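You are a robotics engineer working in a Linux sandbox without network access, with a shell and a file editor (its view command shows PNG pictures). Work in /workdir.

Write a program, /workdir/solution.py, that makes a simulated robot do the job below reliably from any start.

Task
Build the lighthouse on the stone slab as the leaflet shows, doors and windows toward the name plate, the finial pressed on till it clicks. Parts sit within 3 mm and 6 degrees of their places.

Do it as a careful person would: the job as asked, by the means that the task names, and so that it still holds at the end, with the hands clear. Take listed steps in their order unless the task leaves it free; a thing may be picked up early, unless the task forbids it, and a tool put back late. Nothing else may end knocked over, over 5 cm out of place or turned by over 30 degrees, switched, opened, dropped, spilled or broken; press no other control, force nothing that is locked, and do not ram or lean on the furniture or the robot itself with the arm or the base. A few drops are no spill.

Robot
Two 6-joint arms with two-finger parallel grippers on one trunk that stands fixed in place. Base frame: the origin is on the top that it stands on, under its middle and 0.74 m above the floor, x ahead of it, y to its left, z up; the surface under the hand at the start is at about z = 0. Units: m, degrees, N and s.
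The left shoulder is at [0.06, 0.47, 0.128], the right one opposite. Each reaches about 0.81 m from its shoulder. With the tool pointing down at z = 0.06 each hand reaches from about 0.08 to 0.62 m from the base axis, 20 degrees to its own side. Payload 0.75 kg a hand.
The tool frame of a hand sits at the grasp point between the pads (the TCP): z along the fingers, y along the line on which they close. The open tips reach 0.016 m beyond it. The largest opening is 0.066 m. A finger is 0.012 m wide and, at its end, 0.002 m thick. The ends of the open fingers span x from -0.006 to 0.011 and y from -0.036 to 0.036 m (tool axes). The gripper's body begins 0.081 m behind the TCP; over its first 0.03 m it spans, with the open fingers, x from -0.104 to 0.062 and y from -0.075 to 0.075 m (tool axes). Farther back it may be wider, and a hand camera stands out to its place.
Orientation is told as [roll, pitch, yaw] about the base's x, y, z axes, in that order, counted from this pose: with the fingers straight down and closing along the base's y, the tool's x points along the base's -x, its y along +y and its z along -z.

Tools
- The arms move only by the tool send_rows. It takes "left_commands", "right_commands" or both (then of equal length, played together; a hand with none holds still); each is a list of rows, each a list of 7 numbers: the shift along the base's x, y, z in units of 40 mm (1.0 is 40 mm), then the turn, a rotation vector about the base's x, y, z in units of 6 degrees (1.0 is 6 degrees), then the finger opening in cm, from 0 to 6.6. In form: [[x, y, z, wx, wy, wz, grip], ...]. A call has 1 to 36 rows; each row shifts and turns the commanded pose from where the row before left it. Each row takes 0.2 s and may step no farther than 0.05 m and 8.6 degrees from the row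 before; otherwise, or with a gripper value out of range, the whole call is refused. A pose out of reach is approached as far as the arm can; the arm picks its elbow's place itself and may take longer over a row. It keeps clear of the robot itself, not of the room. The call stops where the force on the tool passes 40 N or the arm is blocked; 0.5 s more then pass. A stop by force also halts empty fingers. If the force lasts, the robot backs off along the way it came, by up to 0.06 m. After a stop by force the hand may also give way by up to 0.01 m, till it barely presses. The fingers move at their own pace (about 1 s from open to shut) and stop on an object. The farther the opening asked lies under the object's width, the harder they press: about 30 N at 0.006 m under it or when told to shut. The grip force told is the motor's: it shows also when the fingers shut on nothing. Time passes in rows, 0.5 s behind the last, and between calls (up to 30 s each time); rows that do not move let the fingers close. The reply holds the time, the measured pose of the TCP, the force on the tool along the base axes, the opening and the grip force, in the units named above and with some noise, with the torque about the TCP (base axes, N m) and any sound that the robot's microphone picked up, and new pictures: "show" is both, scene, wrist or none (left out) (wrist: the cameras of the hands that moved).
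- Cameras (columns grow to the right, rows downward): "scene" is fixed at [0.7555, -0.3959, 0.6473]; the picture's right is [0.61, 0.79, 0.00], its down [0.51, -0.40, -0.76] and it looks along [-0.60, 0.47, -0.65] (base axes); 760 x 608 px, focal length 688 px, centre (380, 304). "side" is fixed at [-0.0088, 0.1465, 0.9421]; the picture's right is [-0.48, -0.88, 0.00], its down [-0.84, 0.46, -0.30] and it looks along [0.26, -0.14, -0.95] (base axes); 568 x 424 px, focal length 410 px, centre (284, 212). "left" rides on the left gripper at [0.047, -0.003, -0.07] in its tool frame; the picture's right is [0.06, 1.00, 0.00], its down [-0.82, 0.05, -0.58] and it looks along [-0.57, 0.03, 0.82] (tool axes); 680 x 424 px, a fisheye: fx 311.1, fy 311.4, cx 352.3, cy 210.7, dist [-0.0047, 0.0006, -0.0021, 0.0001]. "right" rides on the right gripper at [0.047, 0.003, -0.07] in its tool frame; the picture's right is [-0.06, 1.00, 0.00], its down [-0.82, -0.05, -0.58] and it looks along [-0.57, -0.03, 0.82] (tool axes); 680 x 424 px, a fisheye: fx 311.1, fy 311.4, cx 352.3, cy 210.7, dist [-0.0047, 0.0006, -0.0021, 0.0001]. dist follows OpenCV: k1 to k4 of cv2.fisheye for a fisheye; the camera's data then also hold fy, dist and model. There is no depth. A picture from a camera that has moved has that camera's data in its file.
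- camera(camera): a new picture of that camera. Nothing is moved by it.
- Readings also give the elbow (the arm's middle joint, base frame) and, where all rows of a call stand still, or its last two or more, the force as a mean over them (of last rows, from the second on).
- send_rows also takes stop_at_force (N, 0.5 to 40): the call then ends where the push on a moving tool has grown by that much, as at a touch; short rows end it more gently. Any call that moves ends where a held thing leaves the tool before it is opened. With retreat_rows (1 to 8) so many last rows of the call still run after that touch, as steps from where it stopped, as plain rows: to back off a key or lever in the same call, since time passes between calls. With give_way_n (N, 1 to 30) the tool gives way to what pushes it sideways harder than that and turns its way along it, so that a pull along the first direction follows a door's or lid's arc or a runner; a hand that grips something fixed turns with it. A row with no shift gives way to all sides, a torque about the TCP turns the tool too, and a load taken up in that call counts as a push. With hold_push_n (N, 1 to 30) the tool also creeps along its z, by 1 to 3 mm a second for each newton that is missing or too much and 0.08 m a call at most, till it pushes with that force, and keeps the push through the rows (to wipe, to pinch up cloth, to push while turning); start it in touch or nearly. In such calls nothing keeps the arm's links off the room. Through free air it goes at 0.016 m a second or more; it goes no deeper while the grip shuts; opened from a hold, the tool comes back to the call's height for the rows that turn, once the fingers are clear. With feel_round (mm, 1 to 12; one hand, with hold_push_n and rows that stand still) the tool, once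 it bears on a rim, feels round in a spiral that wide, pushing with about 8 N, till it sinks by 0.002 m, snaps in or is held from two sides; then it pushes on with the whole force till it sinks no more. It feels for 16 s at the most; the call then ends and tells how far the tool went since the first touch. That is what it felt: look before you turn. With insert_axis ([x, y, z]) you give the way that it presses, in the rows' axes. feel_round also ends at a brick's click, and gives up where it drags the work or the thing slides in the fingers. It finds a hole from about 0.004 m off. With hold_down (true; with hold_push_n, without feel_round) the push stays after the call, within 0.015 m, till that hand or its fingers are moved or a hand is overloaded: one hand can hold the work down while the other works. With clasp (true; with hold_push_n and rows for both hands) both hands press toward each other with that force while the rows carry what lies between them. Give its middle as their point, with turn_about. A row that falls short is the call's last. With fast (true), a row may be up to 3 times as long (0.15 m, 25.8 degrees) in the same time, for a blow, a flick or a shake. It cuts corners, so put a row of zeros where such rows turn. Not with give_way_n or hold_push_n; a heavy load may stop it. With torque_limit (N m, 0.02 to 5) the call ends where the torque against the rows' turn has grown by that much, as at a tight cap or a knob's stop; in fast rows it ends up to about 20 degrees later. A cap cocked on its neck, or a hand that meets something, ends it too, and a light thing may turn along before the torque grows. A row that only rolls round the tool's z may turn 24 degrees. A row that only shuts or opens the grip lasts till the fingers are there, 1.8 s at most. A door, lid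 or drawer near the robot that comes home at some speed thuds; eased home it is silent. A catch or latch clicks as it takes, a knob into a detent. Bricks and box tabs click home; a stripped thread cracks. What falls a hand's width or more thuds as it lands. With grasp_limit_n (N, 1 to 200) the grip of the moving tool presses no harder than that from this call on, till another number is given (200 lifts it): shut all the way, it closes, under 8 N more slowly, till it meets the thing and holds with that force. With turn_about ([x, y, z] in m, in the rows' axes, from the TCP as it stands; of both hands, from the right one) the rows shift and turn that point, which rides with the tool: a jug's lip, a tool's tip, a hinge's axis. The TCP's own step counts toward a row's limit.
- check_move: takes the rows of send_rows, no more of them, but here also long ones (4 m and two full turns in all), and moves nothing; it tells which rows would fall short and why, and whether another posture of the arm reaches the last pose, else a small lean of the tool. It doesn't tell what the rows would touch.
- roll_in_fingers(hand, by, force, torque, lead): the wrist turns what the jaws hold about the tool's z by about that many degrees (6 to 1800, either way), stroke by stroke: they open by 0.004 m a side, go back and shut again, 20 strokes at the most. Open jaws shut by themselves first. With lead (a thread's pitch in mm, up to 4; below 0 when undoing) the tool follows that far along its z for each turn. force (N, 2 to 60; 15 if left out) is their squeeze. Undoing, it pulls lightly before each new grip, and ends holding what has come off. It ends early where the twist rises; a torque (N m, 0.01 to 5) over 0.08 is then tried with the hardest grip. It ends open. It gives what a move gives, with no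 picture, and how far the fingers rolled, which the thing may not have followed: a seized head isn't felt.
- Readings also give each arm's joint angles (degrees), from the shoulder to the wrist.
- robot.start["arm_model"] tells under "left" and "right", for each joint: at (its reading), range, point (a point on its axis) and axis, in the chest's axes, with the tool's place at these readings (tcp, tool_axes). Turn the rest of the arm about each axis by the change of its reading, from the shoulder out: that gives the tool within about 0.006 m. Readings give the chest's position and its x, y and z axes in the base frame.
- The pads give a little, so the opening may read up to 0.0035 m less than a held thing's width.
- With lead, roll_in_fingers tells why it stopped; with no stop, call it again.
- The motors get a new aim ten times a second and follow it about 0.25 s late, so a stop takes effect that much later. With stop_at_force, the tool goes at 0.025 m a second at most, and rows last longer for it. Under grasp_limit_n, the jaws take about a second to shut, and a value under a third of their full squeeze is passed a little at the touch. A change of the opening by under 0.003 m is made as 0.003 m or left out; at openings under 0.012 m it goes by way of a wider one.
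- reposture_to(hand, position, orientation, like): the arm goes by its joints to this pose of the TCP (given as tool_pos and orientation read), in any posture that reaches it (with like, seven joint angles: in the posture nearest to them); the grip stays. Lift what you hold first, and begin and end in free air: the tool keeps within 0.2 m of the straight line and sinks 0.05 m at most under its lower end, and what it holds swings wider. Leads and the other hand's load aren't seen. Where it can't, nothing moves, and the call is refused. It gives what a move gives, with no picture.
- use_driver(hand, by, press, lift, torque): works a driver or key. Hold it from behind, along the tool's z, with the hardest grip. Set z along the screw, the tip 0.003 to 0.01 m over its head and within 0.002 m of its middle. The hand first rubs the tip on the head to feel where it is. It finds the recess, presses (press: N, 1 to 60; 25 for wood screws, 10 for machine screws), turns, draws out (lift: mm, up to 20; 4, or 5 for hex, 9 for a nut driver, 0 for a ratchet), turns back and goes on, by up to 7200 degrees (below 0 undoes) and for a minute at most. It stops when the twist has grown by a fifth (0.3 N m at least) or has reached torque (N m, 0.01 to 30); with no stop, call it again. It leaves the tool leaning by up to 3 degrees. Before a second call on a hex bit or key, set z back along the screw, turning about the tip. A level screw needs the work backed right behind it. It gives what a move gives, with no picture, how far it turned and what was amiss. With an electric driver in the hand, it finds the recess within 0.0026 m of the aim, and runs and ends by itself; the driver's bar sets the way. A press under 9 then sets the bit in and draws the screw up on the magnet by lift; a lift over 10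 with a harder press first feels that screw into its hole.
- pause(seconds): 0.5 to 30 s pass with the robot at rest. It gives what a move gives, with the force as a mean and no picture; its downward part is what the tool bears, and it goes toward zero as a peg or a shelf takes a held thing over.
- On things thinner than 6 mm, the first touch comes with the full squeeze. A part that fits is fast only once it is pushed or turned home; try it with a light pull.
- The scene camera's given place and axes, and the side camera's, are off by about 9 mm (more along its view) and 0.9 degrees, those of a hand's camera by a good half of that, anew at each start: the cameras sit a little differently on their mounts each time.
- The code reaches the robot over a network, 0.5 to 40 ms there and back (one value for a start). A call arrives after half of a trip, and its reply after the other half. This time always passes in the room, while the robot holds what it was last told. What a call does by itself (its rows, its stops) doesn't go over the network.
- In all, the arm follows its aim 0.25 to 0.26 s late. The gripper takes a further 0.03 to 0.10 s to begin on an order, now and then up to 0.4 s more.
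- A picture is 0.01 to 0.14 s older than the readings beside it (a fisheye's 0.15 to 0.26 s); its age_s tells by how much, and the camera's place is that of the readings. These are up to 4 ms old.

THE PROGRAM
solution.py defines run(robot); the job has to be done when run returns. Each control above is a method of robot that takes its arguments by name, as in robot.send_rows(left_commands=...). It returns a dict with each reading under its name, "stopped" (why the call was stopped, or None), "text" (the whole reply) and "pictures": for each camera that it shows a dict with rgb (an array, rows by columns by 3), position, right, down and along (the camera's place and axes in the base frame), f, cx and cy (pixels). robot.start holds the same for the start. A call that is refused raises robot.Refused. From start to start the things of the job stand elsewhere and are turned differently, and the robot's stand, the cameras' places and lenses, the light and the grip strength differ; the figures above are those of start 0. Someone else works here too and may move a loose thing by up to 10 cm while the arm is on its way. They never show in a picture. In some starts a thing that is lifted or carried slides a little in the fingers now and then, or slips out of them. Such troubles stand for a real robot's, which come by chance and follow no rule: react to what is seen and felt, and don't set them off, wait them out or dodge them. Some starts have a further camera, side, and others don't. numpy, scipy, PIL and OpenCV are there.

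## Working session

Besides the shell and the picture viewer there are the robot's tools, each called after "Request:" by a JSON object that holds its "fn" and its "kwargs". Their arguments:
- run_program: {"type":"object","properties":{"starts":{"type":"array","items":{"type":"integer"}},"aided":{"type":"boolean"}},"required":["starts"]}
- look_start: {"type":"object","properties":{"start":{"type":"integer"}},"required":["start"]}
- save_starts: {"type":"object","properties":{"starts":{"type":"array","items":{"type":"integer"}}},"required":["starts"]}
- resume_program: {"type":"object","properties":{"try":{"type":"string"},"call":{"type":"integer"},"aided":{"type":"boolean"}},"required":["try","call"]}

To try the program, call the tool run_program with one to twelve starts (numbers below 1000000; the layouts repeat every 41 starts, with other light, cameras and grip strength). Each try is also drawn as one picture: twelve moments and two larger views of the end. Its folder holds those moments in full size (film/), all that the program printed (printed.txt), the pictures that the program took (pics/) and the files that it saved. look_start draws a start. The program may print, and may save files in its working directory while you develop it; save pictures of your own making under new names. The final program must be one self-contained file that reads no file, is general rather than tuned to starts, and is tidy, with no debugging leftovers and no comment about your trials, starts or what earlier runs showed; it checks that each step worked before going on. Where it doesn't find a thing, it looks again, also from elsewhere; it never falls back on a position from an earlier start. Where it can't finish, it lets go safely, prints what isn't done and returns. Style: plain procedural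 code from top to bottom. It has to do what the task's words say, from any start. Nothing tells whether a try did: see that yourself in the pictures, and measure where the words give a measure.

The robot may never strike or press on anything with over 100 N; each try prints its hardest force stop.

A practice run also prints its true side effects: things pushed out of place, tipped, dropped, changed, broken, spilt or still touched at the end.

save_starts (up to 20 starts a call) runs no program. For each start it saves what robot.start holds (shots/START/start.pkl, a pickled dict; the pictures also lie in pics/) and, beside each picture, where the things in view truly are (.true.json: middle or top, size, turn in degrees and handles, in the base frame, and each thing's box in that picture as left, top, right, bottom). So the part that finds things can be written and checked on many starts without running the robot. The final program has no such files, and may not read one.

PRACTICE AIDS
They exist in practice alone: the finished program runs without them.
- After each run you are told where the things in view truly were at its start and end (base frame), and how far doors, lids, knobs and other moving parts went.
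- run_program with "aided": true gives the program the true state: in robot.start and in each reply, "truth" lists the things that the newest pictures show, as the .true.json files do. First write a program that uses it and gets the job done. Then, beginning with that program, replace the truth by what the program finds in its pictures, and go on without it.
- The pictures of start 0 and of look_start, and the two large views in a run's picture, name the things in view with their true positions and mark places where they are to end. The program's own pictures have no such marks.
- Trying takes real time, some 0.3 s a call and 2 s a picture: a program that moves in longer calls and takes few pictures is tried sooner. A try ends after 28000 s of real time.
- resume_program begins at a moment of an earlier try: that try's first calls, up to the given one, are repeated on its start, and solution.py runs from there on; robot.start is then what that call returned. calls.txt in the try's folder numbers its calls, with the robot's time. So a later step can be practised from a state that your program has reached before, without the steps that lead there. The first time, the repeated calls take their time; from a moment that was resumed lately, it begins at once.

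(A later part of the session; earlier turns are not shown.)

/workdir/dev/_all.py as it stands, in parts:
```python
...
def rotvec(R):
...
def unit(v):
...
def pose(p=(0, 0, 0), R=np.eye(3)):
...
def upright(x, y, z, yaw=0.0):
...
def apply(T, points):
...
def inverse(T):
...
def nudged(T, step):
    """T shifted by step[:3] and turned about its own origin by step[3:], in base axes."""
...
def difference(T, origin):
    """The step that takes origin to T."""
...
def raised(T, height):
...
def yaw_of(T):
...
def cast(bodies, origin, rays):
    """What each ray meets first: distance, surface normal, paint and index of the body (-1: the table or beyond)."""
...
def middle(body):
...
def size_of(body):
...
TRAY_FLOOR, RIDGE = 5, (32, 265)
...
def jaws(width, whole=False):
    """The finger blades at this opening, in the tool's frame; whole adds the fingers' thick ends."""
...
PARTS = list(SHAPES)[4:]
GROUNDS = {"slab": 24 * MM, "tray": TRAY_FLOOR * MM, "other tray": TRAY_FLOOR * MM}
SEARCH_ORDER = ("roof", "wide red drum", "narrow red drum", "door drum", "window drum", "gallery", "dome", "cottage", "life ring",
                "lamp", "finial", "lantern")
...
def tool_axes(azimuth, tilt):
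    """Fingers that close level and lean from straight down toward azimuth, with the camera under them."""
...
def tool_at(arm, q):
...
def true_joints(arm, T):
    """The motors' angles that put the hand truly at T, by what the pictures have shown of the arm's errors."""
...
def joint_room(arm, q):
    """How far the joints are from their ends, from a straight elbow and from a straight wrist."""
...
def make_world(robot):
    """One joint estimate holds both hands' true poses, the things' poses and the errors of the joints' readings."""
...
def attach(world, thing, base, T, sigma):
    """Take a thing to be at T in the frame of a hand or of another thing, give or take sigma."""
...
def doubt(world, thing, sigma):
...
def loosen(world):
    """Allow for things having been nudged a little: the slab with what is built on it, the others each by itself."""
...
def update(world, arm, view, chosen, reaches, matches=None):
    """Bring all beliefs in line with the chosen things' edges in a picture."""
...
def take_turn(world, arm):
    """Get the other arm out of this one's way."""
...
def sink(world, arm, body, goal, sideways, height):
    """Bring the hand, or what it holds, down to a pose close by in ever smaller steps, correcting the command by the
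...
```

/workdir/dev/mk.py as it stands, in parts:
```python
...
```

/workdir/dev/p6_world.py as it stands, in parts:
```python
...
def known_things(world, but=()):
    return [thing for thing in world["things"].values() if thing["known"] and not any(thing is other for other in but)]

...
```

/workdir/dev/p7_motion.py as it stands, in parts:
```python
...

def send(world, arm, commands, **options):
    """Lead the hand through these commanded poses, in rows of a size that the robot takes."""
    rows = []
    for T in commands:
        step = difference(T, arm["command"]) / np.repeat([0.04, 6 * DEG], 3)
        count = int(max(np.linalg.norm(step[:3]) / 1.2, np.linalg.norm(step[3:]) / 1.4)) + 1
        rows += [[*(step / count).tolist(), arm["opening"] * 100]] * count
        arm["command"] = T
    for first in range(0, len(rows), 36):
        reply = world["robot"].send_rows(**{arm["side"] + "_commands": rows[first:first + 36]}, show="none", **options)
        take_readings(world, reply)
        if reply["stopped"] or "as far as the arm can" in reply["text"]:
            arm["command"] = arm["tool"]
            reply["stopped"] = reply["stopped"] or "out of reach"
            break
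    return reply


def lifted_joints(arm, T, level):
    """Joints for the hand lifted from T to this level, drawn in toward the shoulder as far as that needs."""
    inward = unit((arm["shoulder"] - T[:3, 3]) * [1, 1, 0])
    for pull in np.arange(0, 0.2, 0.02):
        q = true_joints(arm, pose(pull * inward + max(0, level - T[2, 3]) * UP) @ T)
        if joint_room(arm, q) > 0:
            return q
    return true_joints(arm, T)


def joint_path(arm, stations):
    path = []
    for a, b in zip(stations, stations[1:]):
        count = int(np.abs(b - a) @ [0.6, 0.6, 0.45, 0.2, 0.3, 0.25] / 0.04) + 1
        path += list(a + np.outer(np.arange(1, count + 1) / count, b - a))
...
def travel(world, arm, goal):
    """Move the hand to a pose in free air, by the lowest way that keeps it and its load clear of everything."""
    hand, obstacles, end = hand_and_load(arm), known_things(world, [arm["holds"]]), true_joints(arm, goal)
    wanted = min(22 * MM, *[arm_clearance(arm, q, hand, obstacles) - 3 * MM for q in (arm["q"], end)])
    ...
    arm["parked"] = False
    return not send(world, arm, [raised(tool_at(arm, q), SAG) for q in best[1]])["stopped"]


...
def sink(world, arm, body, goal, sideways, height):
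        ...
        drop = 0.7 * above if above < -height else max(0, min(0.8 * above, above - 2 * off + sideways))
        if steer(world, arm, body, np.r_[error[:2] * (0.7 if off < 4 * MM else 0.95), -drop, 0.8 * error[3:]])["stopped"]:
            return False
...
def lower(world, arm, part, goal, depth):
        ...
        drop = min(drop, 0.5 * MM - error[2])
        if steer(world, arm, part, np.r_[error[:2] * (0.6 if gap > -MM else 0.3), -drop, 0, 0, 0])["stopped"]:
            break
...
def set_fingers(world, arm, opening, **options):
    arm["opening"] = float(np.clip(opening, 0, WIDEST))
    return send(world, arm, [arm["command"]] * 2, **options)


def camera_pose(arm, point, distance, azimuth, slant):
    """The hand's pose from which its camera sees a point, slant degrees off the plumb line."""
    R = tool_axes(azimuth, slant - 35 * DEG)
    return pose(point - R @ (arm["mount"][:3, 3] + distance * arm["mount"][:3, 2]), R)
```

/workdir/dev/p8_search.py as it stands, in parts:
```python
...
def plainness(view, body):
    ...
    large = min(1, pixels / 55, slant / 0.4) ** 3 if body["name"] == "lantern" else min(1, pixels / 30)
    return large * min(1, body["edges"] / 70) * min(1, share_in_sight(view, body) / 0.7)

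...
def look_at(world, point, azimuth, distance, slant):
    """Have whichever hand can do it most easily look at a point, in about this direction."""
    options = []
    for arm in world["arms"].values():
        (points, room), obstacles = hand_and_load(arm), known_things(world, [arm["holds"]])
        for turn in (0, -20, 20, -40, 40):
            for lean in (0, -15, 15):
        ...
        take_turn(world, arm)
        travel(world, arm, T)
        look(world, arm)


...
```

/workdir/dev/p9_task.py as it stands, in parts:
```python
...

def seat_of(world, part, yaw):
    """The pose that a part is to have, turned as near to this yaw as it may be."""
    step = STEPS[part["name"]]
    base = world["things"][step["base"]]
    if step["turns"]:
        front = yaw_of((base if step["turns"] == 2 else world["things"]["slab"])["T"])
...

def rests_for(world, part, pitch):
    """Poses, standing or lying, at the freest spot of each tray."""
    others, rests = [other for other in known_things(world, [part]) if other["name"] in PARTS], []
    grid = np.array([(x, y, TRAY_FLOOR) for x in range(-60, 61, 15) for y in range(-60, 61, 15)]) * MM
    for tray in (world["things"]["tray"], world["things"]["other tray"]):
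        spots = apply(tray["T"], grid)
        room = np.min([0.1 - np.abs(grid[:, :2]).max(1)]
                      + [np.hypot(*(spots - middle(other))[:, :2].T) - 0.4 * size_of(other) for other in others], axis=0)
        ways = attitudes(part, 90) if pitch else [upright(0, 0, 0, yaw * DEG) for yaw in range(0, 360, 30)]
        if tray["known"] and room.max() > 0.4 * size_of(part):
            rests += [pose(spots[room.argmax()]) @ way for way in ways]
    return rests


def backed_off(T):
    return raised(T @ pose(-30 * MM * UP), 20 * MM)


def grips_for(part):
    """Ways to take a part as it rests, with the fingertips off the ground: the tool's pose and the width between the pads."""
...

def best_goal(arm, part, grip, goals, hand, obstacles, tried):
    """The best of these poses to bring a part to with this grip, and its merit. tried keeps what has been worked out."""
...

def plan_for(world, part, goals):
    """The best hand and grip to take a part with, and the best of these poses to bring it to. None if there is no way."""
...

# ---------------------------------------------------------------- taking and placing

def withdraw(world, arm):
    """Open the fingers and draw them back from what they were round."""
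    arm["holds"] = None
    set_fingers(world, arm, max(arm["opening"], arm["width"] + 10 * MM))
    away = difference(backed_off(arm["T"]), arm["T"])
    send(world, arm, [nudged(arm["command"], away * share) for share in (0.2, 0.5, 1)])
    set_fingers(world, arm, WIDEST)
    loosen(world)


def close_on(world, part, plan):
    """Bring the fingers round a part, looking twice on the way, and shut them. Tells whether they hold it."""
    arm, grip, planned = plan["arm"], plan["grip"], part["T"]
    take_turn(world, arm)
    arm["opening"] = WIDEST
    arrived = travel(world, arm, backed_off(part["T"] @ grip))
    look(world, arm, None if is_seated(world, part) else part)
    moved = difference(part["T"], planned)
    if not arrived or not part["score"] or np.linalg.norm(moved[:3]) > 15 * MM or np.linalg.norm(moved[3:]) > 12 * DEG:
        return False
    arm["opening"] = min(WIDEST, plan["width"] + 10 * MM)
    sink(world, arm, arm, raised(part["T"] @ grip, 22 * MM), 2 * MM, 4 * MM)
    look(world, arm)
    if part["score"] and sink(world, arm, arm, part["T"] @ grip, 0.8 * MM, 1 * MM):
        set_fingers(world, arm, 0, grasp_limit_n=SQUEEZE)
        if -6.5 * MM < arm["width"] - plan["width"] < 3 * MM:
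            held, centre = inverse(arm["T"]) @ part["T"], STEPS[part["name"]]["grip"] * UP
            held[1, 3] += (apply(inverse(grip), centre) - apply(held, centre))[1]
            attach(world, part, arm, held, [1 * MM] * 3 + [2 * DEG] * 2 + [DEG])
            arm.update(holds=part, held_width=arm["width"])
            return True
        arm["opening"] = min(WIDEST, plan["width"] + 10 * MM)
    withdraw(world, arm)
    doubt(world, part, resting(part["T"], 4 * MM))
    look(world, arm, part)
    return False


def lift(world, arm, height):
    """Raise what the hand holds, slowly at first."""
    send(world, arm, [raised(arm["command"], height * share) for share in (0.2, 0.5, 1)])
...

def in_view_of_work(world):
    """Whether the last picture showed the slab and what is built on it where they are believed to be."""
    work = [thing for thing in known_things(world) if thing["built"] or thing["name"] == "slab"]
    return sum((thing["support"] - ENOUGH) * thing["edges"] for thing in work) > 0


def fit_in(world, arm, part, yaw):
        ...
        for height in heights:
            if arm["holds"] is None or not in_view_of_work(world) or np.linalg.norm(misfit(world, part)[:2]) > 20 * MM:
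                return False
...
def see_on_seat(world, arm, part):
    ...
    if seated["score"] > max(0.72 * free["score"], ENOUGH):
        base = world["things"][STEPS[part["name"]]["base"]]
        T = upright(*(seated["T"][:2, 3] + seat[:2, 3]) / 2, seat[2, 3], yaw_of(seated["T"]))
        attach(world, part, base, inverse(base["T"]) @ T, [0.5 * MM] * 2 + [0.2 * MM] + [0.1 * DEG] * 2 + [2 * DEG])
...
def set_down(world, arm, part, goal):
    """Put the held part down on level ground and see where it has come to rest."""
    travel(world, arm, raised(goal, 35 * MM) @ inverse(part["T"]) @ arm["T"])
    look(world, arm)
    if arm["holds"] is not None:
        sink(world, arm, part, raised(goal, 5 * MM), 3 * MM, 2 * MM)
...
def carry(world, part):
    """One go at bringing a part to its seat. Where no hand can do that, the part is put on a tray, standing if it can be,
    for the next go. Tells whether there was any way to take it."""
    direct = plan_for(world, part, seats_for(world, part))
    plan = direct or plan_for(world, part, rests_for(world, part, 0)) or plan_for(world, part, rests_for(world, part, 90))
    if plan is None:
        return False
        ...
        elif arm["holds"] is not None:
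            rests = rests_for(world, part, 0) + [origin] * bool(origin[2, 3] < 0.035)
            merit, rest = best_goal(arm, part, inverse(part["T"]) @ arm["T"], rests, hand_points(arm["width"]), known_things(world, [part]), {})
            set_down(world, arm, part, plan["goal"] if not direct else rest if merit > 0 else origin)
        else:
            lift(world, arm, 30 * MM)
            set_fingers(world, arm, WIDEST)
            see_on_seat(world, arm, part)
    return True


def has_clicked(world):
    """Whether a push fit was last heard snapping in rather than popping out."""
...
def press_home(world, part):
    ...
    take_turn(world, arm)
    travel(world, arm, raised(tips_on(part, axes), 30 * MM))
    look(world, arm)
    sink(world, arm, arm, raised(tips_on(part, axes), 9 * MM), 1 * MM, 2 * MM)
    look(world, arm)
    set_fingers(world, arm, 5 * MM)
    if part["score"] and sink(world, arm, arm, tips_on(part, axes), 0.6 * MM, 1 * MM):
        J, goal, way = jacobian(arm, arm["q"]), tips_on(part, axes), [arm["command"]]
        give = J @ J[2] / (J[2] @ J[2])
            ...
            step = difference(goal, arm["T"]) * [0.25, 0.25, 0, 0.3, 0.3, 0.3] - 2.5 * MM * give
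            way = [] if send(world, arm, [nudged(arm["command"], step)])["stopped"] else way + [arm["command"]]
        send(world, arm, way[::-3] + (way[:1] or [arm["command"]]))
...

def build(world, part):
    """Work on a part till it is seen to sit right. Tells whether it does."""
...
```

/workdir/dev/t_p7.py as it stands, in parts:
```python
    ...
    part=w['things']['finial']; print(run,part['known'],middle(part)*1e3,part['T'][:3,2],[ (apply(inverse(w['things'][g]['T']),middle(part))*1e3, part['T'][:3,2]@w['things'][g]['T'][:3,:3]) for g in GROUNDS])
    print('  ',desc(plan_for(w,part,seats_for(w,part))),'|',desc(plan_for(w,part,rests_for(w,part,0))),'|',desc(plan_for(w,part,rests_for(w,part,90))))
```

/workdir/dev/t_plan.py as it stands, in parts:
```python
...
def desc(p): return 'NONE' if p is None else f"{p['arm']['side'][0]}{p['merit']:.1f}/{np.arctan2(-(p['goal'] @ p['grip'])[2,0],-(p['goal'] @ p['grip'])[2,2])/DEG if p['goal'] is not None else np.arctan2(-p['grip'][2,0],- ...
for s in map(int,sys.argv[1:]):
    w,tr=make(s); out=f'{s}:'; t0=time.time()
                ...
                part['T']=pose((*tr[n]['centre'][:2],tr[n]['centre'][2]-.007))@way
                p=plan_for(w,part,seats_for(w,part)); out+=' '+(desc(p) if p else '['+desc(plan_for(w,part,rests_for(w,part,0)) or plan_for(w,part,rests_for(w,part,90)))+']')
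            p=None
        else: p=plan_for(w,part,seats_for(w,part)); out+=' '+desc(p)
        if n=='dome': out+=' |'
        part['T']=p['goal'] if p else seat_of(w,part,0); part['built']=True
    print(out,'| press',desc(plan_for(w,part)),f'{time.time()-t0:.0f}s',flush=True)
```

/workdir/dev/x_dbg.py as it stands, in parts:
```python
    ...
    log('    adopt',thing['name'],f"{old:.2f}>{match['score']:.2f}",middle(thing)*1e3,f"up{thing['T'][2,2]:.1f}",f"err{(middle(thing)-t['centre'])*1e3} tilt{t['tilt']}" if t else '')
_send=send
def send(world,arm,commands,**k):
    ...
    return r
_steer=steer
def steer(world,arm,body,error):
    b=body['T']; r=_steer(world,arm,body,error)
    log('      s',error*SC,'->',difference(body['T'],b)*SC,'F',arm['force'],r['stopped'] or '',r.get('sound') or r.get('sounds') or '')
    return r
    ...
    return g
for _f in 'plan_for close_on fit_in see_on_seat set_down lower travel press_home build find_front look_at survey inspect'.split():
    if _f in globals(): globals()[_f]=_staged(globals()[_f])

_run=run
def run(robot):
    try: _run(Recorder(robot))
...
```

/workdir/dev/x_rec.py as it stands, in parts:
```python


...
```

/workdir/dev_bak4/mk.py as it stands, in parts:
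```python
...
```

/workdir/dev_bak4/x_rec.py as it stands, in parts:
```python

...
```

```bash
cd /workdir/dev; export OMP_NUM_THREADS=1; sed -i "s/mirror=([0-9, ]*)/mirror=(118, 77, 20)/" p1_head.py; python3 - <<'E'
def sub(p,*pairs):
    s=open(p).read()
    for a,b in pairs:
        assert s.count(a)==1,(p,a,s.count(a)); s=s.replace(a,b)
    open(p,'w').write(s)
def between(p,a,b,new):
    s=open(p).read(); i=s.index(a); j=s.index(b,i) if b else len(s); open(p,'w').write(s[:i]+new+s[j:])
open('ed.py','w').write('''def sub(p,*pairs):
    s=open(p).read()
    for a,b in pairs:
        assert s.count(a)==1,(p,a,s.count(a)); s=s.replace(a,b)
    open(p,'w').write(s)
def between(p,a,b,new):
    s=open(p).read(); i=s.index(a); j=s.index(b,i) if b else len(s); open(p,'w').write(s[:i]+new+s[j:])
''')
sub('p8_search.py',('body["edges"] / 70','body["edges"] / 60'),
 ('''        (points, room), obstacles = hand_and_load(arm), known_things(world, [arm["holds"]])
        for turn in (0, -20, 20, -40, 40):''','''        for turn in (0, -20, 20, -40, 40):'''),
 ('''in about this direction."""
    options = []''','''in about this direction."""
    (points, room), obstacles, options = hand_points(WIDEST), known_things(world), []'''),
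 ('''        travel(world, arm, T)
        look(world, arm)''','''        travel(world, arm, T)
        open_wide(world, arm)
        look(world, arm)'''))
sub('p6_world.py',('''    return [thing for thing in world["things"].values() if thing["known"] and not any(thing is other for other in but)]''',
'''    left_out = [other["name"] for other in but if other is not None]
    return [thing for name, thing in world["things"].items() if thing["known"] and name not in left_out]'''))
between('p7_motion.py','def send(','def joint_path','''def send(world, arm, commands, **options):
    """Lead the hand through these commanded poses, in rows of a size that the robot takes. Tells whether nothing stopped it."""
    rows, short = [], False
    for T in commands:
        step = difference(T, arm["command"]) / np.repeat([0.04, 6 * DEG], 3)
        count = int(max(np.linalg.norm(step[:3]) / 1.2, np.linalg.norm(step[3:]) / 1.4)) + 1
        rows += [[*(step / count).tolist(), arm["opening"] * 100]] * count
        arm["command"] = T
    for first in range(0, len(rows), 36):
        reply = world["robot"].send_rows(**{arm["side"] + "_commands": rows[first:first + 36]}, show="none", **options)
        take_readings(world, reply)
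        short = short or "as far as the arm can" in reply["text"]
        if reply["stopped"]:
            arm["command"] = arm["tool"]
            return False
    if short:
        arm["command"] = raised(arm["tool"], SAG)
    return True


def lifted_joints(arm, T, level):
    """Joints for the hand lifted from T to this level, as far as they go, and drawn in toward the shoulder if need be."""
    inward, margin = unit((arm["shoulder"] - T[:3, 3]) * [1, 1, 0]), 6 * DEG
    for pull in np.arange(0, 0.2, 0.02):
        q = true_joints(arm, pose(pull * inward + max(0, level - T[2, 3]) * UP) @ T)
        q = q.clip(arm["limits"][:, 0] + margin, arm["limits"][:, 1] - margin)
        if joint_room(arm, q) > 0:
            return q
    return true_joints(arm, T)


''')
sub('p7_motion.py',('''    """Move the hand to a pose in free air, by the lowest way that keeps it and its load clear of everything."""''',
 '''    """Move the hand to a pose in free air, by the lowest way that keeps it and its load clear of everything.
    Tells whether it got there."""'''),
 ('''    return not send(world, arm, [raised(tool_at(arm, q), SAG) for q in best[1]])["stopped"]''',
  '''    send(world, arm, [raised(tool_at(arm, q), SAG) for q in best[1]])
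    return np.linalg.norm((goal - arm["T"])[:3, 3]) < 30 * MM'''),
 ('''if steer(world, arm, body, np.r_[error[:2] * (0.7 if off < 4 * MM else 0.95), -drop, 0.8 * error[3:]])["stopped"]:''',
  '''if not steer(world, arm, body, np.r_[error[:2] * (0.7 if off < 4 * MM else 0.95), -drop, 0.8 * error[3:]]):'''),
 ('''if steer(world, arm, part, np.r_[error[:2] * (0.6 if gap > -MM else 0.3), -drop, 0, 0, 0])["stopped"]:''',
  '''if not steer(world, arm, part, np.r_[error[:2] * (0.6 if gap > -MM else 0.3), -drop, 0, 0, 0]):'''),
 ('''    return send(world, arm, [arm["command"]] * 2, **options)
''','''    send(world, arm, [arm["command"]] * 2, **options)


def open_wide(world, arm):
    """Open the fingers all the way, for the camera's sake, if there is room."""
    if arm["opening"] < WIDEST and arm_clearance(arm, arm["q"], hand_points(WIDEST), known_things(world)) > 0:
        set_fingers(world, arm, WIDEST)
'''))
between('p9_task.py','def rests_for','def backed_off','''def rests_for(world, part, pitch):
    """For the freest spot in each quarter of each tray, freest first, the poses in which a part may stand or lie there."""
    others, spots = [other for other in known_things(world, [part]) if other["name"] in PARTS], []
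    grid = np.array([(x, y, TRAY_FLOOR) for x in range(10, 71, 15) for y in range(10, 71, 15)]) * MM
    for tray in (world["things"]["tray"], world["things"]["other tray"]):
        for quarter in range(4 * tray["known"]):
            points = apply(tray["T"] @ upright(0, 0, 0, quarter * 90 * DEG), grid)
            room = np.min([0.1 - grid[:, :2].max(1)]
                          + [np.hypot(*(points - middle(other))[:, :2].T) - 0.4 * size_of(other) for other in others], axis=0)
            room = room.clip(max=0.5 * size_of(part) + 30 * MM) + 0.01 * grid[:, :2].sum(1)
            spots += [(room.max(), points[room.argmax()])] * bool(room.max() > 0.4 * size_of(part))
    ways = attitudes(part, 90) if pitch else [upright(0, 0, 0, yaw * DEG) for yaw in range(0, 360, 30)]
    return [[pose(spot) @ way for way in ways] for _, spot in sorted(spots, key=lambda spot: -spot[0])]


''')
between('p9_task.py','def grips_for','def best_goal','''def grips_for(part, shifts):
    """Ways to take a part as it rests, with the fingertips off the ground and the pads shifted along their width by each of
    these distances: the tool's pose and the width between the pads."""
    R, points = part["T"][:3, :3], apply(part["T"], surface_points(part["shape"], 3 * MM))
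    level, centre = R[:, np.abs(R[2, :2]).argmin()], apply(part["T"], STEPS[part["name"]]["grip"] * UP)
    tips = surface_points(jaws(0), 2 * MM)
    for tilt in range(0, 51, 10) if R[2, 2] > 0.9 else range(-45, 46, 5):
        for turn in range(0, 360, 15 if is_round(part) and abs(R[2, 2]) > 0.9 else 90):
            axes = tool_axes(np.arctan2(level[1], level[0]) + turn * DEG, tilt * DEG)
            across = (points - centre) @ axes[:, 1]
            for shift in shifts if np.ptp(across) < WIDEST - 5 * MM else ():
                T = pose(centre + axes @ ([shift, (across.max() + across.min()) / 2, 0] - PAD), axes)
                yield raised(T, max(0, points[:, 2].min() + 2 * MM - apply(T, tips)[:, 2].min())), np.ptp(across)


def comfort(arm, T, height, hand, obstacles, lean, weight):
    """How well the hand gets down to a pose from this height and away again; it is best with the fingers at this lean."""
    tilt = np.arctan2(-T[2, 0], -T[2, 2])
    if abs(tilt) > 70 * DEG:
        return -9
    return ease(arm, [T, raised(T, 8 * MM), raised(T, height), backed_off(T)], hand, obstacles) + 1 - weight * abs(tilt - lean)


''')
between('p9_task.py','def plan_for','# ---------------------------------------------------------------- taking','''def plan_for(world, part, goals, tight=False):
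    """The best hand and grip to take a part with, and the best of these poses to bring it to. None if there is no way.
    In a tight spot the fingers open less and may graze what is beside the part."""
    obstacles, options, best = known_things(world, [part]), [], dict(merit=0)
    for T, width in grips_for(part, (-3 * MM, 0, 3 * MM) if tight else (0,)):
        opening = min(WIDEST, width + (5 if tight else 10) * MM)
        points, room = hand_points(opening)
        hand = points, room - 2 * MM * tight
        options += [(comfort(arm, T, 22 * MM, hand, obstacles, LEAN, 0.35 * (not tight)), arm, T, width, opening, hand)
                    for arm in world["arms"].values()]
    tried = {side: {} for side in world["arms"]}
    for pick, arm, T, width, opening, hand in sorted(options, key=lambda option: -option[0]):
        if pick < max(0, best["merit"] - 3):
            break
        grip = inverse(part["T"]) @ T
        place, goal = best_goal(arm, part, grip, goals, hand, obstacles, tried[arm["side"]])
        if place > 0 and pick + place > best["merit"]:
            best = dict(merit=pick + place, arm=arm, grip=grip, width=width, opening=opening, goal=goal)
    return best if best["merit"] else None


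def detour_for(world, part):
    """A plan to put a part down on a tray where a hand can take it on to its seat, or at least stand it up next."""
    for tight in (False, True):
        for pitch in (0, 90):
            for rests in rests_for(world, part, pitch):
                plan = plan_for(world, part, rests, tight)
                if plan and plan_for(world, dict(part, T=plan["goal"]), seats_for(world, part)):
                    return plan
    return plan_for(world, part, sum(rests_for(world, part, 90)[:3], []), True)


''')
E
python3 - <<'E'
from ed import *
sub('t_p7.py',('''desc(plan_for(w,part,rests_for(w,part,0))),'|',desc(plan_for(w,part,rests_for(w,part,90))))''','''desc(detour_for(w,part)),round(time.process_time()))'''))
E
python3 t_p7.py 012_start0 012_start4 012_start7 012_start39
```

```text
012_start0 True [317.4 -55.2   7.2] [ 1.  -0.2  0. ] [(array([116.7, -45.1,   7.2]), array([0.3, 0.9, 0. ])), (array([-348.5,   -5.4,    8. ]), array([-0.2, -1. ,  0. ])), (array([-128.3,    5.8,    7.4]), array([0.2, 1. , 0. ]))]
   NONE | l5.5 pick30 place29 w14 up0 14
012_start4 True [249.4 -83.1  12.2] [ 0.9 -0.4  0. ] [(array([-139.9,   49.9,   12.1]), array([-0.3, -1. ,  0. ])), (array([388.9, -83. ,  12.9]), array([0.4, 0.9, 0. ])), (array([-89.9, -87.1,  12.1]), array([0.4, 0.9, 0. ]))]
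   NONE | r5.4 pick-40 place49 w14 up1 43
012_start7 True [330.8 -56.8   6.9] [-1.   0.1 -0. ] [(array([122.4, -30.4,   6.7]), array([-0.1, -1. , -0. ])), (array([-352.9,  -76.5,    7.2]), array([-0.1,  1. , -0. ])), (array([-112.6,   -0.1,    7. ]), array([-0.1, -1. , -0. ]))]
   NONE | l5.4 pick15 place15 w21 up0 83
012_start39 True [354.4 -53.3   6.9] [-1.   0.1  0. ] [(array([124.1,  25.7,   6.9]), array([-0.2, -1. , -0. ])), (array([371.2,   7.9,   7.7]), array([-0.2, -1. ,  0. ])), (array([117.7, -28. ,   7. ]), array([0.1, 1. , 0. ]))]
   NONE | r4.8 pick0 place-0 w21 up0 98
```

```bash
cd /workdir/dev; export OMP_NUM_THREADS=1; python3 - <<'E'
from ed import *
between('p9_task.py','def withdraw','def lift','''def withdraw(world, arm):
    """Open the fingers and draw them back from what they were round."""
    arm["holds"] = None
    set_fingers(world, arm, max(arm["opening"], arm["width"] + 10 * MM))
    away = difference(backed_off(arm["T"]), arm["T"])
    send(world, arm, [nudged(arm["command"], away * share) for share in (0.2, 0.5, 1)])
    open_wide(world, arm)
    loosen(world)


def close_on(world, part, plan):
    """Bring the fingers round a part, looking twice on the way, and shut them. Tells whether they hold it."""
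    arm, grip, planned = plan["arm"], plan["grip"], part["T"]
    take_turn(world, arm)
    if ease(arm, [backed_off(planned @ grip)], hand_points(arm["width"]), known_things(world)) < 0:
        set_fingers(world, arm, plan["opening"])
    arrived = travel(world, arm, backed_off(planned @ grip))
    look(world, arm, part)
    moved = difference(part["T"], planned)
    if not arrived or not part["score"] or np.linalg.norm(moved[:3]) > 15 * MM or np.linalg.norm(moved[3:]) > 12 * DEG:
        return False
    set_fingers(world, arm, plan["opening"])
    sink(world, arm, arm, raised(part["T"] @ grip, 22 * MM), 2 * MM, 4 * MM)
    look(world, arm)
    if part["score"] and sink(world, arm, arm, part["T"] @ grip, 0.8 * MM, 1 * MM):
        set_fingers(world, arm, 0, grasp_limit_n=SQUEEZE)
        if -6.5 * MM < arm["width"] - plan["width"] < 3 * MM:
            held, centre = inverse(arm["T"]) @ part["T"], STEPS[part["name"]]["grip"] * UP
            held[1, 3] += (apply(inverse(grip), centre) - apply(held, centre))[1]
            attach(world, part, arm, held, [1 * MM] * 3 + [2 * DEG] * 2 + [DEG])
            arm.update(holds=part, held_width=arm["width"])
            return True
        arm["opening"] = plan["opening"]
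    withdraw(world, arm)
    doubt(world, part, resting(part["T"], 4 * MM))
    look(world, arm, part)
    return False


''')
sub('p9_task.py',('''def in_view_of_work(world):
    """Whether the last picture showed the slab and what is built on it where they are believed to be."""
    work = [thing for thing in known_things(world) if thing["built"] or thing["name"] == "slab"]
    return sum((thing["support"] - ENOUGH) * thing["edges"] for thing in work) > 0
''','''def seat_in_view(world, part):
    """Whether the last picture showed the slab and what is built on it as believed, with the part's seat under the part."""
    work = [thing for thing in known_things(world) if thing["built"] or thing["name"] == "slab"]
    return (sum((thing["support"] - ENOUGH) * thing["edges"] for thing in work) > 0 and base_of(world, part)["score"]
            and np.linalg.norm(misfit(world, part)[:2]) < 20 * MM)
'''),
('''if arm["holds"] is None or not in_view_of_work(world) or np.linalg.norm(misfit(world, part)[:2]) > 20 * MM:''','''if arm["holds"] is None or not seat_in_view(world, part):'''),
('''def seat_of(world, part, yaw):
    """The pose that a part is to have, turned as near to this yaw as it may be."""
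    step = STEPS[part["name"]]
    base = world["things"][step["base"]]
''','''def base_of(world, part):
    return world["things"][STEPS[part["name"]]["base"]]


def seat_of(world, part, yaw):
    """The pose that a part is to have, turned as near to this yaw as it may be."""
    step, base = STEPS[part["name"]], base_of(world, part)
'''),
('''        base = world["things"][STEPS[part["name"]]["base"]]
        T = upright''','''        base = base_of(world, part)
        T = upright'''),
('''    travel(world, arm, raised(goal, 35 * MM) @ inverse(part["T"]) @ arm["T"])
    look(world, arm)
''','''    for height in (45 * MM, 35 * MM):
        if travel(world, arm, raised(goal, height) @ inverse(part["T"]) @ arm["T"]):
            break
    look(world, arm)
'''),
('''    """One go at bringing a part to its seat. Where no hand can do that, the part is put on a tray, standing if it can be,
    for the next go. Tells whether there was any way to take it."""
    direct = plan_for(world, part, seats_for(world, part))
    plan = direct or plan_for(world, part, rests_for(world, part, 0)) or plan_for(world, part, rests_for(world, part, 90))
''','''    """One go at bringing a part to its seat. Where no hand can do that, or it doesn't go in, the part is put on a tray for
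    the next go. Tells whether there was any way to take it."""
    direct = plan_for(world, part, seats_for(world, part))
    plan = direct or detour_for(world, part)
'''),
('''            rests = rests_for(world, part, 0) + [origin] * bool(origin[2, 3] < 0.035)
''','''            rests = sum(rests_for(world, part, 0), [origin] * bool(origin[2, 3] < 0.035))
'''),
('''            set_fingers(world, arm, WIDEST)
            see_on_seat(world, arm, part)
    return True


def has_clicked''','''            open_wide(world, arm)
            see_on_seat(world, arm, part)
    return True


def has_clicked'''),
('''    travel(world, arm, raised(tips_on(part, axes), 30 * MM))
    look(world, arm)
    sink(world, arm, arm, raised(tips_on(part, axes), 9 * MM), 1 * MM, 2 * MM)
    look(world, arm)
    set_fingers(world, arm, 5 * MM)
    if part["score"] and sink(world, arm, arm, tips_on(part, axes), 0.6 * MM, 1 * MM):
''','''    arrived = travel(world, arm, raised(tips_on(part, axes), 30 * MM))
    look(world, arm)
    if not arrived or not part["score"] or np.linalg.norm(difference(tips_on(part, axes), arm["T"])[:2]) > 20 * MM:
        return True
    sink(world, arm, arm, raised(tips_on(part, axes), 11 * MM), 1.5 * MM, 2 * MM)
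    look(world, arm)
    set_fingers(world, arm, 5 * MM)
    if part["score"] and sink(world, arm, arm, raised(tips_on(part, axes), 2.5 * MM), 0.8 * MM, 1.5 * MM):
'''),
('''            way = [] if send(world, arm, [nudged(arm["command"], step)])["stopped"] else way + [arm["command"]]''',
 '''            way = way + [arm["command"]] if send(world, arm, [nudged(arm["command"], step)]) else []'''),
('''    lift(world, arm, 30 * MM)
    set_fingers(world, arm, WIDEST)
    see_on_seat(world, arm, part)
    return True


# ---''','''    lift(world, arm, 30 * MM)
    open_wide(world, arm)
    see_on_seat(world, arm, part)
    return True


# ---'''))
between('p9_task.py','def build(',None,'''def work_on(world, part):
    """Take the next step toward a part being seen to sit right. Tells whether there was one."""
    base = base_of(world, part)
    if base["built"] and not base["score"]:
        base["built"] = False
        return True
    if not (find(world, world["things"]["slab"]) and find(world, part)):
        return False
    find_front(world, part)
    if not part["score"]:
        return True
    if not is_seated(world, part):
        return carry(world, part)
    if part["name"] == "finial" and not has_clicked(world):
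        return press_home(world, part)
    part["built"] = True
    return True


def build(world, parts):
    """Work on the first part that isn't built, till all are or one has had too many goes. Tells whether all are."""
    goes = dict.fromkeys(PARTS, 0)
    while part := next((part for part in parts if not part["built"]), None):
        goes[part["name"]] += 1
        if goes[part["name"]] > 10 or not work_on(world, part):
            return False
    return True


def inspect(world, parts):
    """Look at the finished work from two or three sides. A part that isn't seen on its seat counts as not built.
    Tells whether all are built."""
    slab = world["things"]["slab"]
    for part in parts:
        part["score"] = 1
    for turn in (50, 130, -90):
        if turn > 0 or not all(part["score"] for part in parts):
            look_at(world, slab["T"][:3, 3] + 0.1 * UP, yaw_of(slab["T"]) + turn * DEG, 0.3, 55 * DEG)
    for part in parts:
        part["built"] = bool(part["score"]) and is_seated(world, part)
    return all(part["built"] for part in parts)


def run(robot):
    world = make_world(robot)
    parts = [world["things"][name] for name in PARTS]
    try:
        survey(world)
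        for name in SEARCH_ORDER:
            find(world, world["things"][name], everywhere=False)
        for _ in range(2):
            if not build(world, parts) or inspect(world, parts):
                break
    except robot.Refused as refusal:
        print("The robot refused a move:", refusal)
    for arm in world["arms"].values():
        park(world, arm)
    undone = [part["name"] for part in parts if not part["built"]]
    print("Not done: " + ", ".join(undone) if undone else "The lighthouse is built and the finial has clicked.")
''')
between('x_dbg.py','_send=send','_steer=steer','''_tr=take_readings
def take_readings(world,r):
    held=[a['holds'] for a in world['arms'].values()]; _tr(world,r)
    extra=[l for l in r['text'].split('\\n') if not l.startswith(('left_','right_','chest','t:','left joints allow','right joints allow','stops so far'))]
    if extra or held!=held and 0: log('    !! c',world['robot'].n,extra)
    for h,a in zip(held,world['arms'].values()):
        if h is not None and a['holds'] is None: log('    !! DROPPED',h['name'],a['width'])
_send=send
def send(world,arm,commands,**k):
    r=_send(world,arm,commands,**k)
    if _W.get('stage')=='press_home': log('      p',arm['T'][:3,3]*1e3,rotvec(arm['T'][:3,:3]@tool_axes(0,0))/DEG,arm['force'])
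    return r
''')
sub('x_dbg.py',(""",arm['force'],r['stopped'] or '',r.get('sound') or r.get('sounds') or '')""",""",arm['force'],'' if r else 'STOP')"""),
 ("if extra or held!=held and 0:","if extra:"),
 ("'plan_for close_on fit_in see_on_seat set_down lower travel press_home build find_front look_at survey inspect'","'detour_for close_on fit_in see_on_seat set_down travel press_home carry look_at survey inspect'"))
s=open('x_dbg.py').read()
s=s.replace('''_run=run
''','''_close=close_on
def close_on(world,part,plan):
    tilt=lambda T: round(np.arctan2(-T[2,0],-T[2,2])/DEG)
    log(f"PLAN {part['name']} {plan['arm']['side']} {plan['merit']:.1f} pick {tilt(part['T']@plan['grip'])} place {tilt(plan['goal']@plan['grip'])} w{plan['width']*1e3:.0f} open{plan['opening']*1e3:.0f} to",plan['goal'][:3,3]*1e3)
    return _close(world,part,plan)
_run=run
''')
open('x_dbg.py','w').write(s)
sub('t_plan.py',("desc(plan_for(w,part,rests_for(w,part,0)) or plan_for(w,part,rests_for(w,part,90)))","desc(detour_for(w,part))"),("'| press',desc(plan_for(w,part)),",""),("[::3]","[::6]"),
 ("out+=' '+desc(p)\n","out+=' '+(desc(p) if p else '['+desc(detour_for(w,part))+']')\n"))
E
python3 t_plan.py 12; cd ..; python3 dev/mk.py dev/x_rec.py dev/x_dbg.py; cat > dev/sm.sh <<'E'
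#!/bin/bash
# summary of runs: sm.sh 023
for d in /workdir/runs/$1*; do echo "== $d $(grep -c '^  V' $d/log.txt) views; $(head -1 $d/printed.txt | cut -c1-100)"; grep -n 'LOST\|!!\|=> False\|Traceback\|Error\|set_down\|detour' $d/log.txt | sed 's/hand\[[^]]*\]//; s/part\[[^]]*\]//' | cut -c1-${2:-200}; done
E
chmod +x dev/sm.sh
```

```text
12: l5.9/30 l5.7/30 [NONE] r5.9/30 r6.0/30 r5.9/30 r6.0/30 l5.8/30 l5.8/30 l5.8/40 l5.7/40 | l5.0/60 l5.0/60 l5.1/45 l5.0/70 143s
```

```bash
cd /workdir/dev; export OMP_NUM_THREADS=1; sed -i 's/^for s in map(int,sys.argv\[1:\]):/for s in map(int,sys.argv[1:] if __name__=="__main__" else []):/' t_plan.py; python3 - <<'E'
from t_plan import *
w,tr=make(12); th=w['things']
for n in ('cottage','roof'): th[n]['T']=seat_of(w,th[n],0); th[n]['built']=True
for n,t in th.items(): print(n,(middle(t)*1e3).round(),round(yaw_of(t['T'])/DEG),end='; ')
part=th['life ring']; obst=known_things(w,[part]); print()
def feas(T):
    p=dict(part,T=T); out={}
    for G,width in grips_for(p,(0,)):
        for side,arm in w['arms'].items():
            c=comfort(arm,G,30*MM,hand_points(width+.01),obst,LEAN,0); k=side[0]+str(round(np.arctan2(-G[2,0],-G[2,2])/DEG)); out[k]=max(out.get(k,-9),c)
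    return {k:round(float(v),1) for k,v in sorted(out.items()) if v>0}
print('seat',feas(seat_of(w,part,0))); print('now',feas(part['T']))
for r in rests_for(w,part,0): print((r[0][:3,3]*1e3).round(),feas(r[0]))
E
```

```text
slab [446. -16.  23.] 11; tray [429. 212.   8.] 94; other tray [ 440. -234.    8.] 87; leaflet [178.  21. 132.] 91; cottage [486.  14.  40.] 11; roof [486.  14.  64.] 11; life ring [425. 272.  10.] 94; door drum [ 387. -281.   27.] 87; wide red drum [ 497. -192.   27.] 87; window drum [ 492. -287.   27.] 87; narrow red drum [ 392. -187.   27.] 87; gallery [371. 150.  16.] 94; lamp [359. 212.  18.] 94; lantern [360. 267.  23.] 94; dome [438. 153.  22.] 94; finial [400. 212.  16.] 14; 
seat {'r10': 2.0, 'r20': 2.8, 'r30': 2.9, 'r40': 2.9, 'r50': 2.9}
now {'l0': 2.9, 'l10': 2.9, 'l20': 2.9, 'l30': 2.9, 'l40': 2.9, 'l50': 2.9}
[466. 255.   5.] {'l0': 2.9, 'l10': 2.9, 'l20': 2.9, 'l30': 2.9, 'l40': 2.9, 'l50': 2.9}
[485. 206.   5.] {'l0': 2.9, 'l10': 2.9, 'l20': 2.9, 'l30': 2.9, 'l40': 2.9, 'l50': 2.8}
[416. 251.   5.] {'l0': 2.9, 'l10': 2.9, 'l20': 2.9, 'l30': 2.9, 'l40': 2.9, 'l50': 2.8}
[ 449. -245.    5.] {'r0': 2.9, 'r10': 2.9, 'r20': 2.9, 'r30': 2.9}
[ 431. -223.    5.] {'r0': 2.9, 'r10': 2.9, 'r20': 2.9, 'r30': 2.9}
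[ 451. -225.    5.] {'r0': 2.9, 'r10': 2.9, 'r20': 2.9, 'r30': 2.6}
[ 429. -243.    5.] {'r0': 2.9, 'r10': 2.9, 'r20': 2.8}
```

```bash
cd /workdir/dev; export OMP_NUM_THREADS=1; python3 - <<'E'
from ed import *
between('p9_task.py','def rests_for','def backed_off','''def rests_for(world, part, pitch):
    """For a few free spots on the trays and the slab, freest first, the poses in which a part may stand or lie there."""
    cell, spots = 4 * MM, []
    grid = np.stack(np.meshgrid(*[np.arange(-30, 31) * cell] * 2, [0]), -1).reshape(-1, 3)
    for ground in (thing for thing in known_things(world) if thing["name"] in GROUNDS):
        points, eye = apply(ground["T"], grid) * [1, 1, 0] + GROUNDS[ground["name"]] * UP, ground["T"][:3, 3] + 5 * UP
        bare = np.abs(cast(known_things(world, [part]), eye, unit(points - eye))[0] - np.linalg.norm(points - eye, axis=1)) < MM
        room = cv2.distanceTransform(np.uint8(bare).reshape(61, 61), cv2.DIST_L2, 5).ravel() * cell
        for _ in range(3):
            spots += [(room.max(), points[room.argmax()])] * bool(room.max() > 0.4 * size_of(part) + cell)
            room = room * (np.linalg.norm(points - points[room.argmax()], axis=1) > 60 * MM)
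    ways = attitudes(part, 90) if pitch else [upright(0, 0, 0, yaw * DEG) for yaw in range(0, 360, 30)]
    return [[pose(spot) @ way for way in ways] for _, spot in sorted(spots, key=lambda spot: -spot[0])]


''')
E
python3 t_plan.py 12 & python3 t_p7.py 012_start0 012_start4 012_start7 012_start39 | grep -v '^012'; wait
```

```text
12: l5.9/30 l5.7/30 [l5.7/30] r5.9/30 r6.0/30 r5.9/30 r6.0/30 l5.8/30 l5.8/30 l5.8/40 l5.7/40 | l5.0/60 l5.0/60 l5.1/45 l5.0/70 40s
   NONE | l5.5 pick30 place29 w14 up0 17
   NONE | r5.3 pick-40 place49 w14 up1 41
   NONE | l5.4 pick15 place15 w21 up0 85
   NONE | r4.8 pick0 place-0 w21 up0 97
```

```bash
cd /workdir; export OMP_NUM_THREADS=1; python3 dev/mk.py dev/x_rec.py dev/x_dbg.py; python3 -c "import solution"
```

```text
(no output)
```

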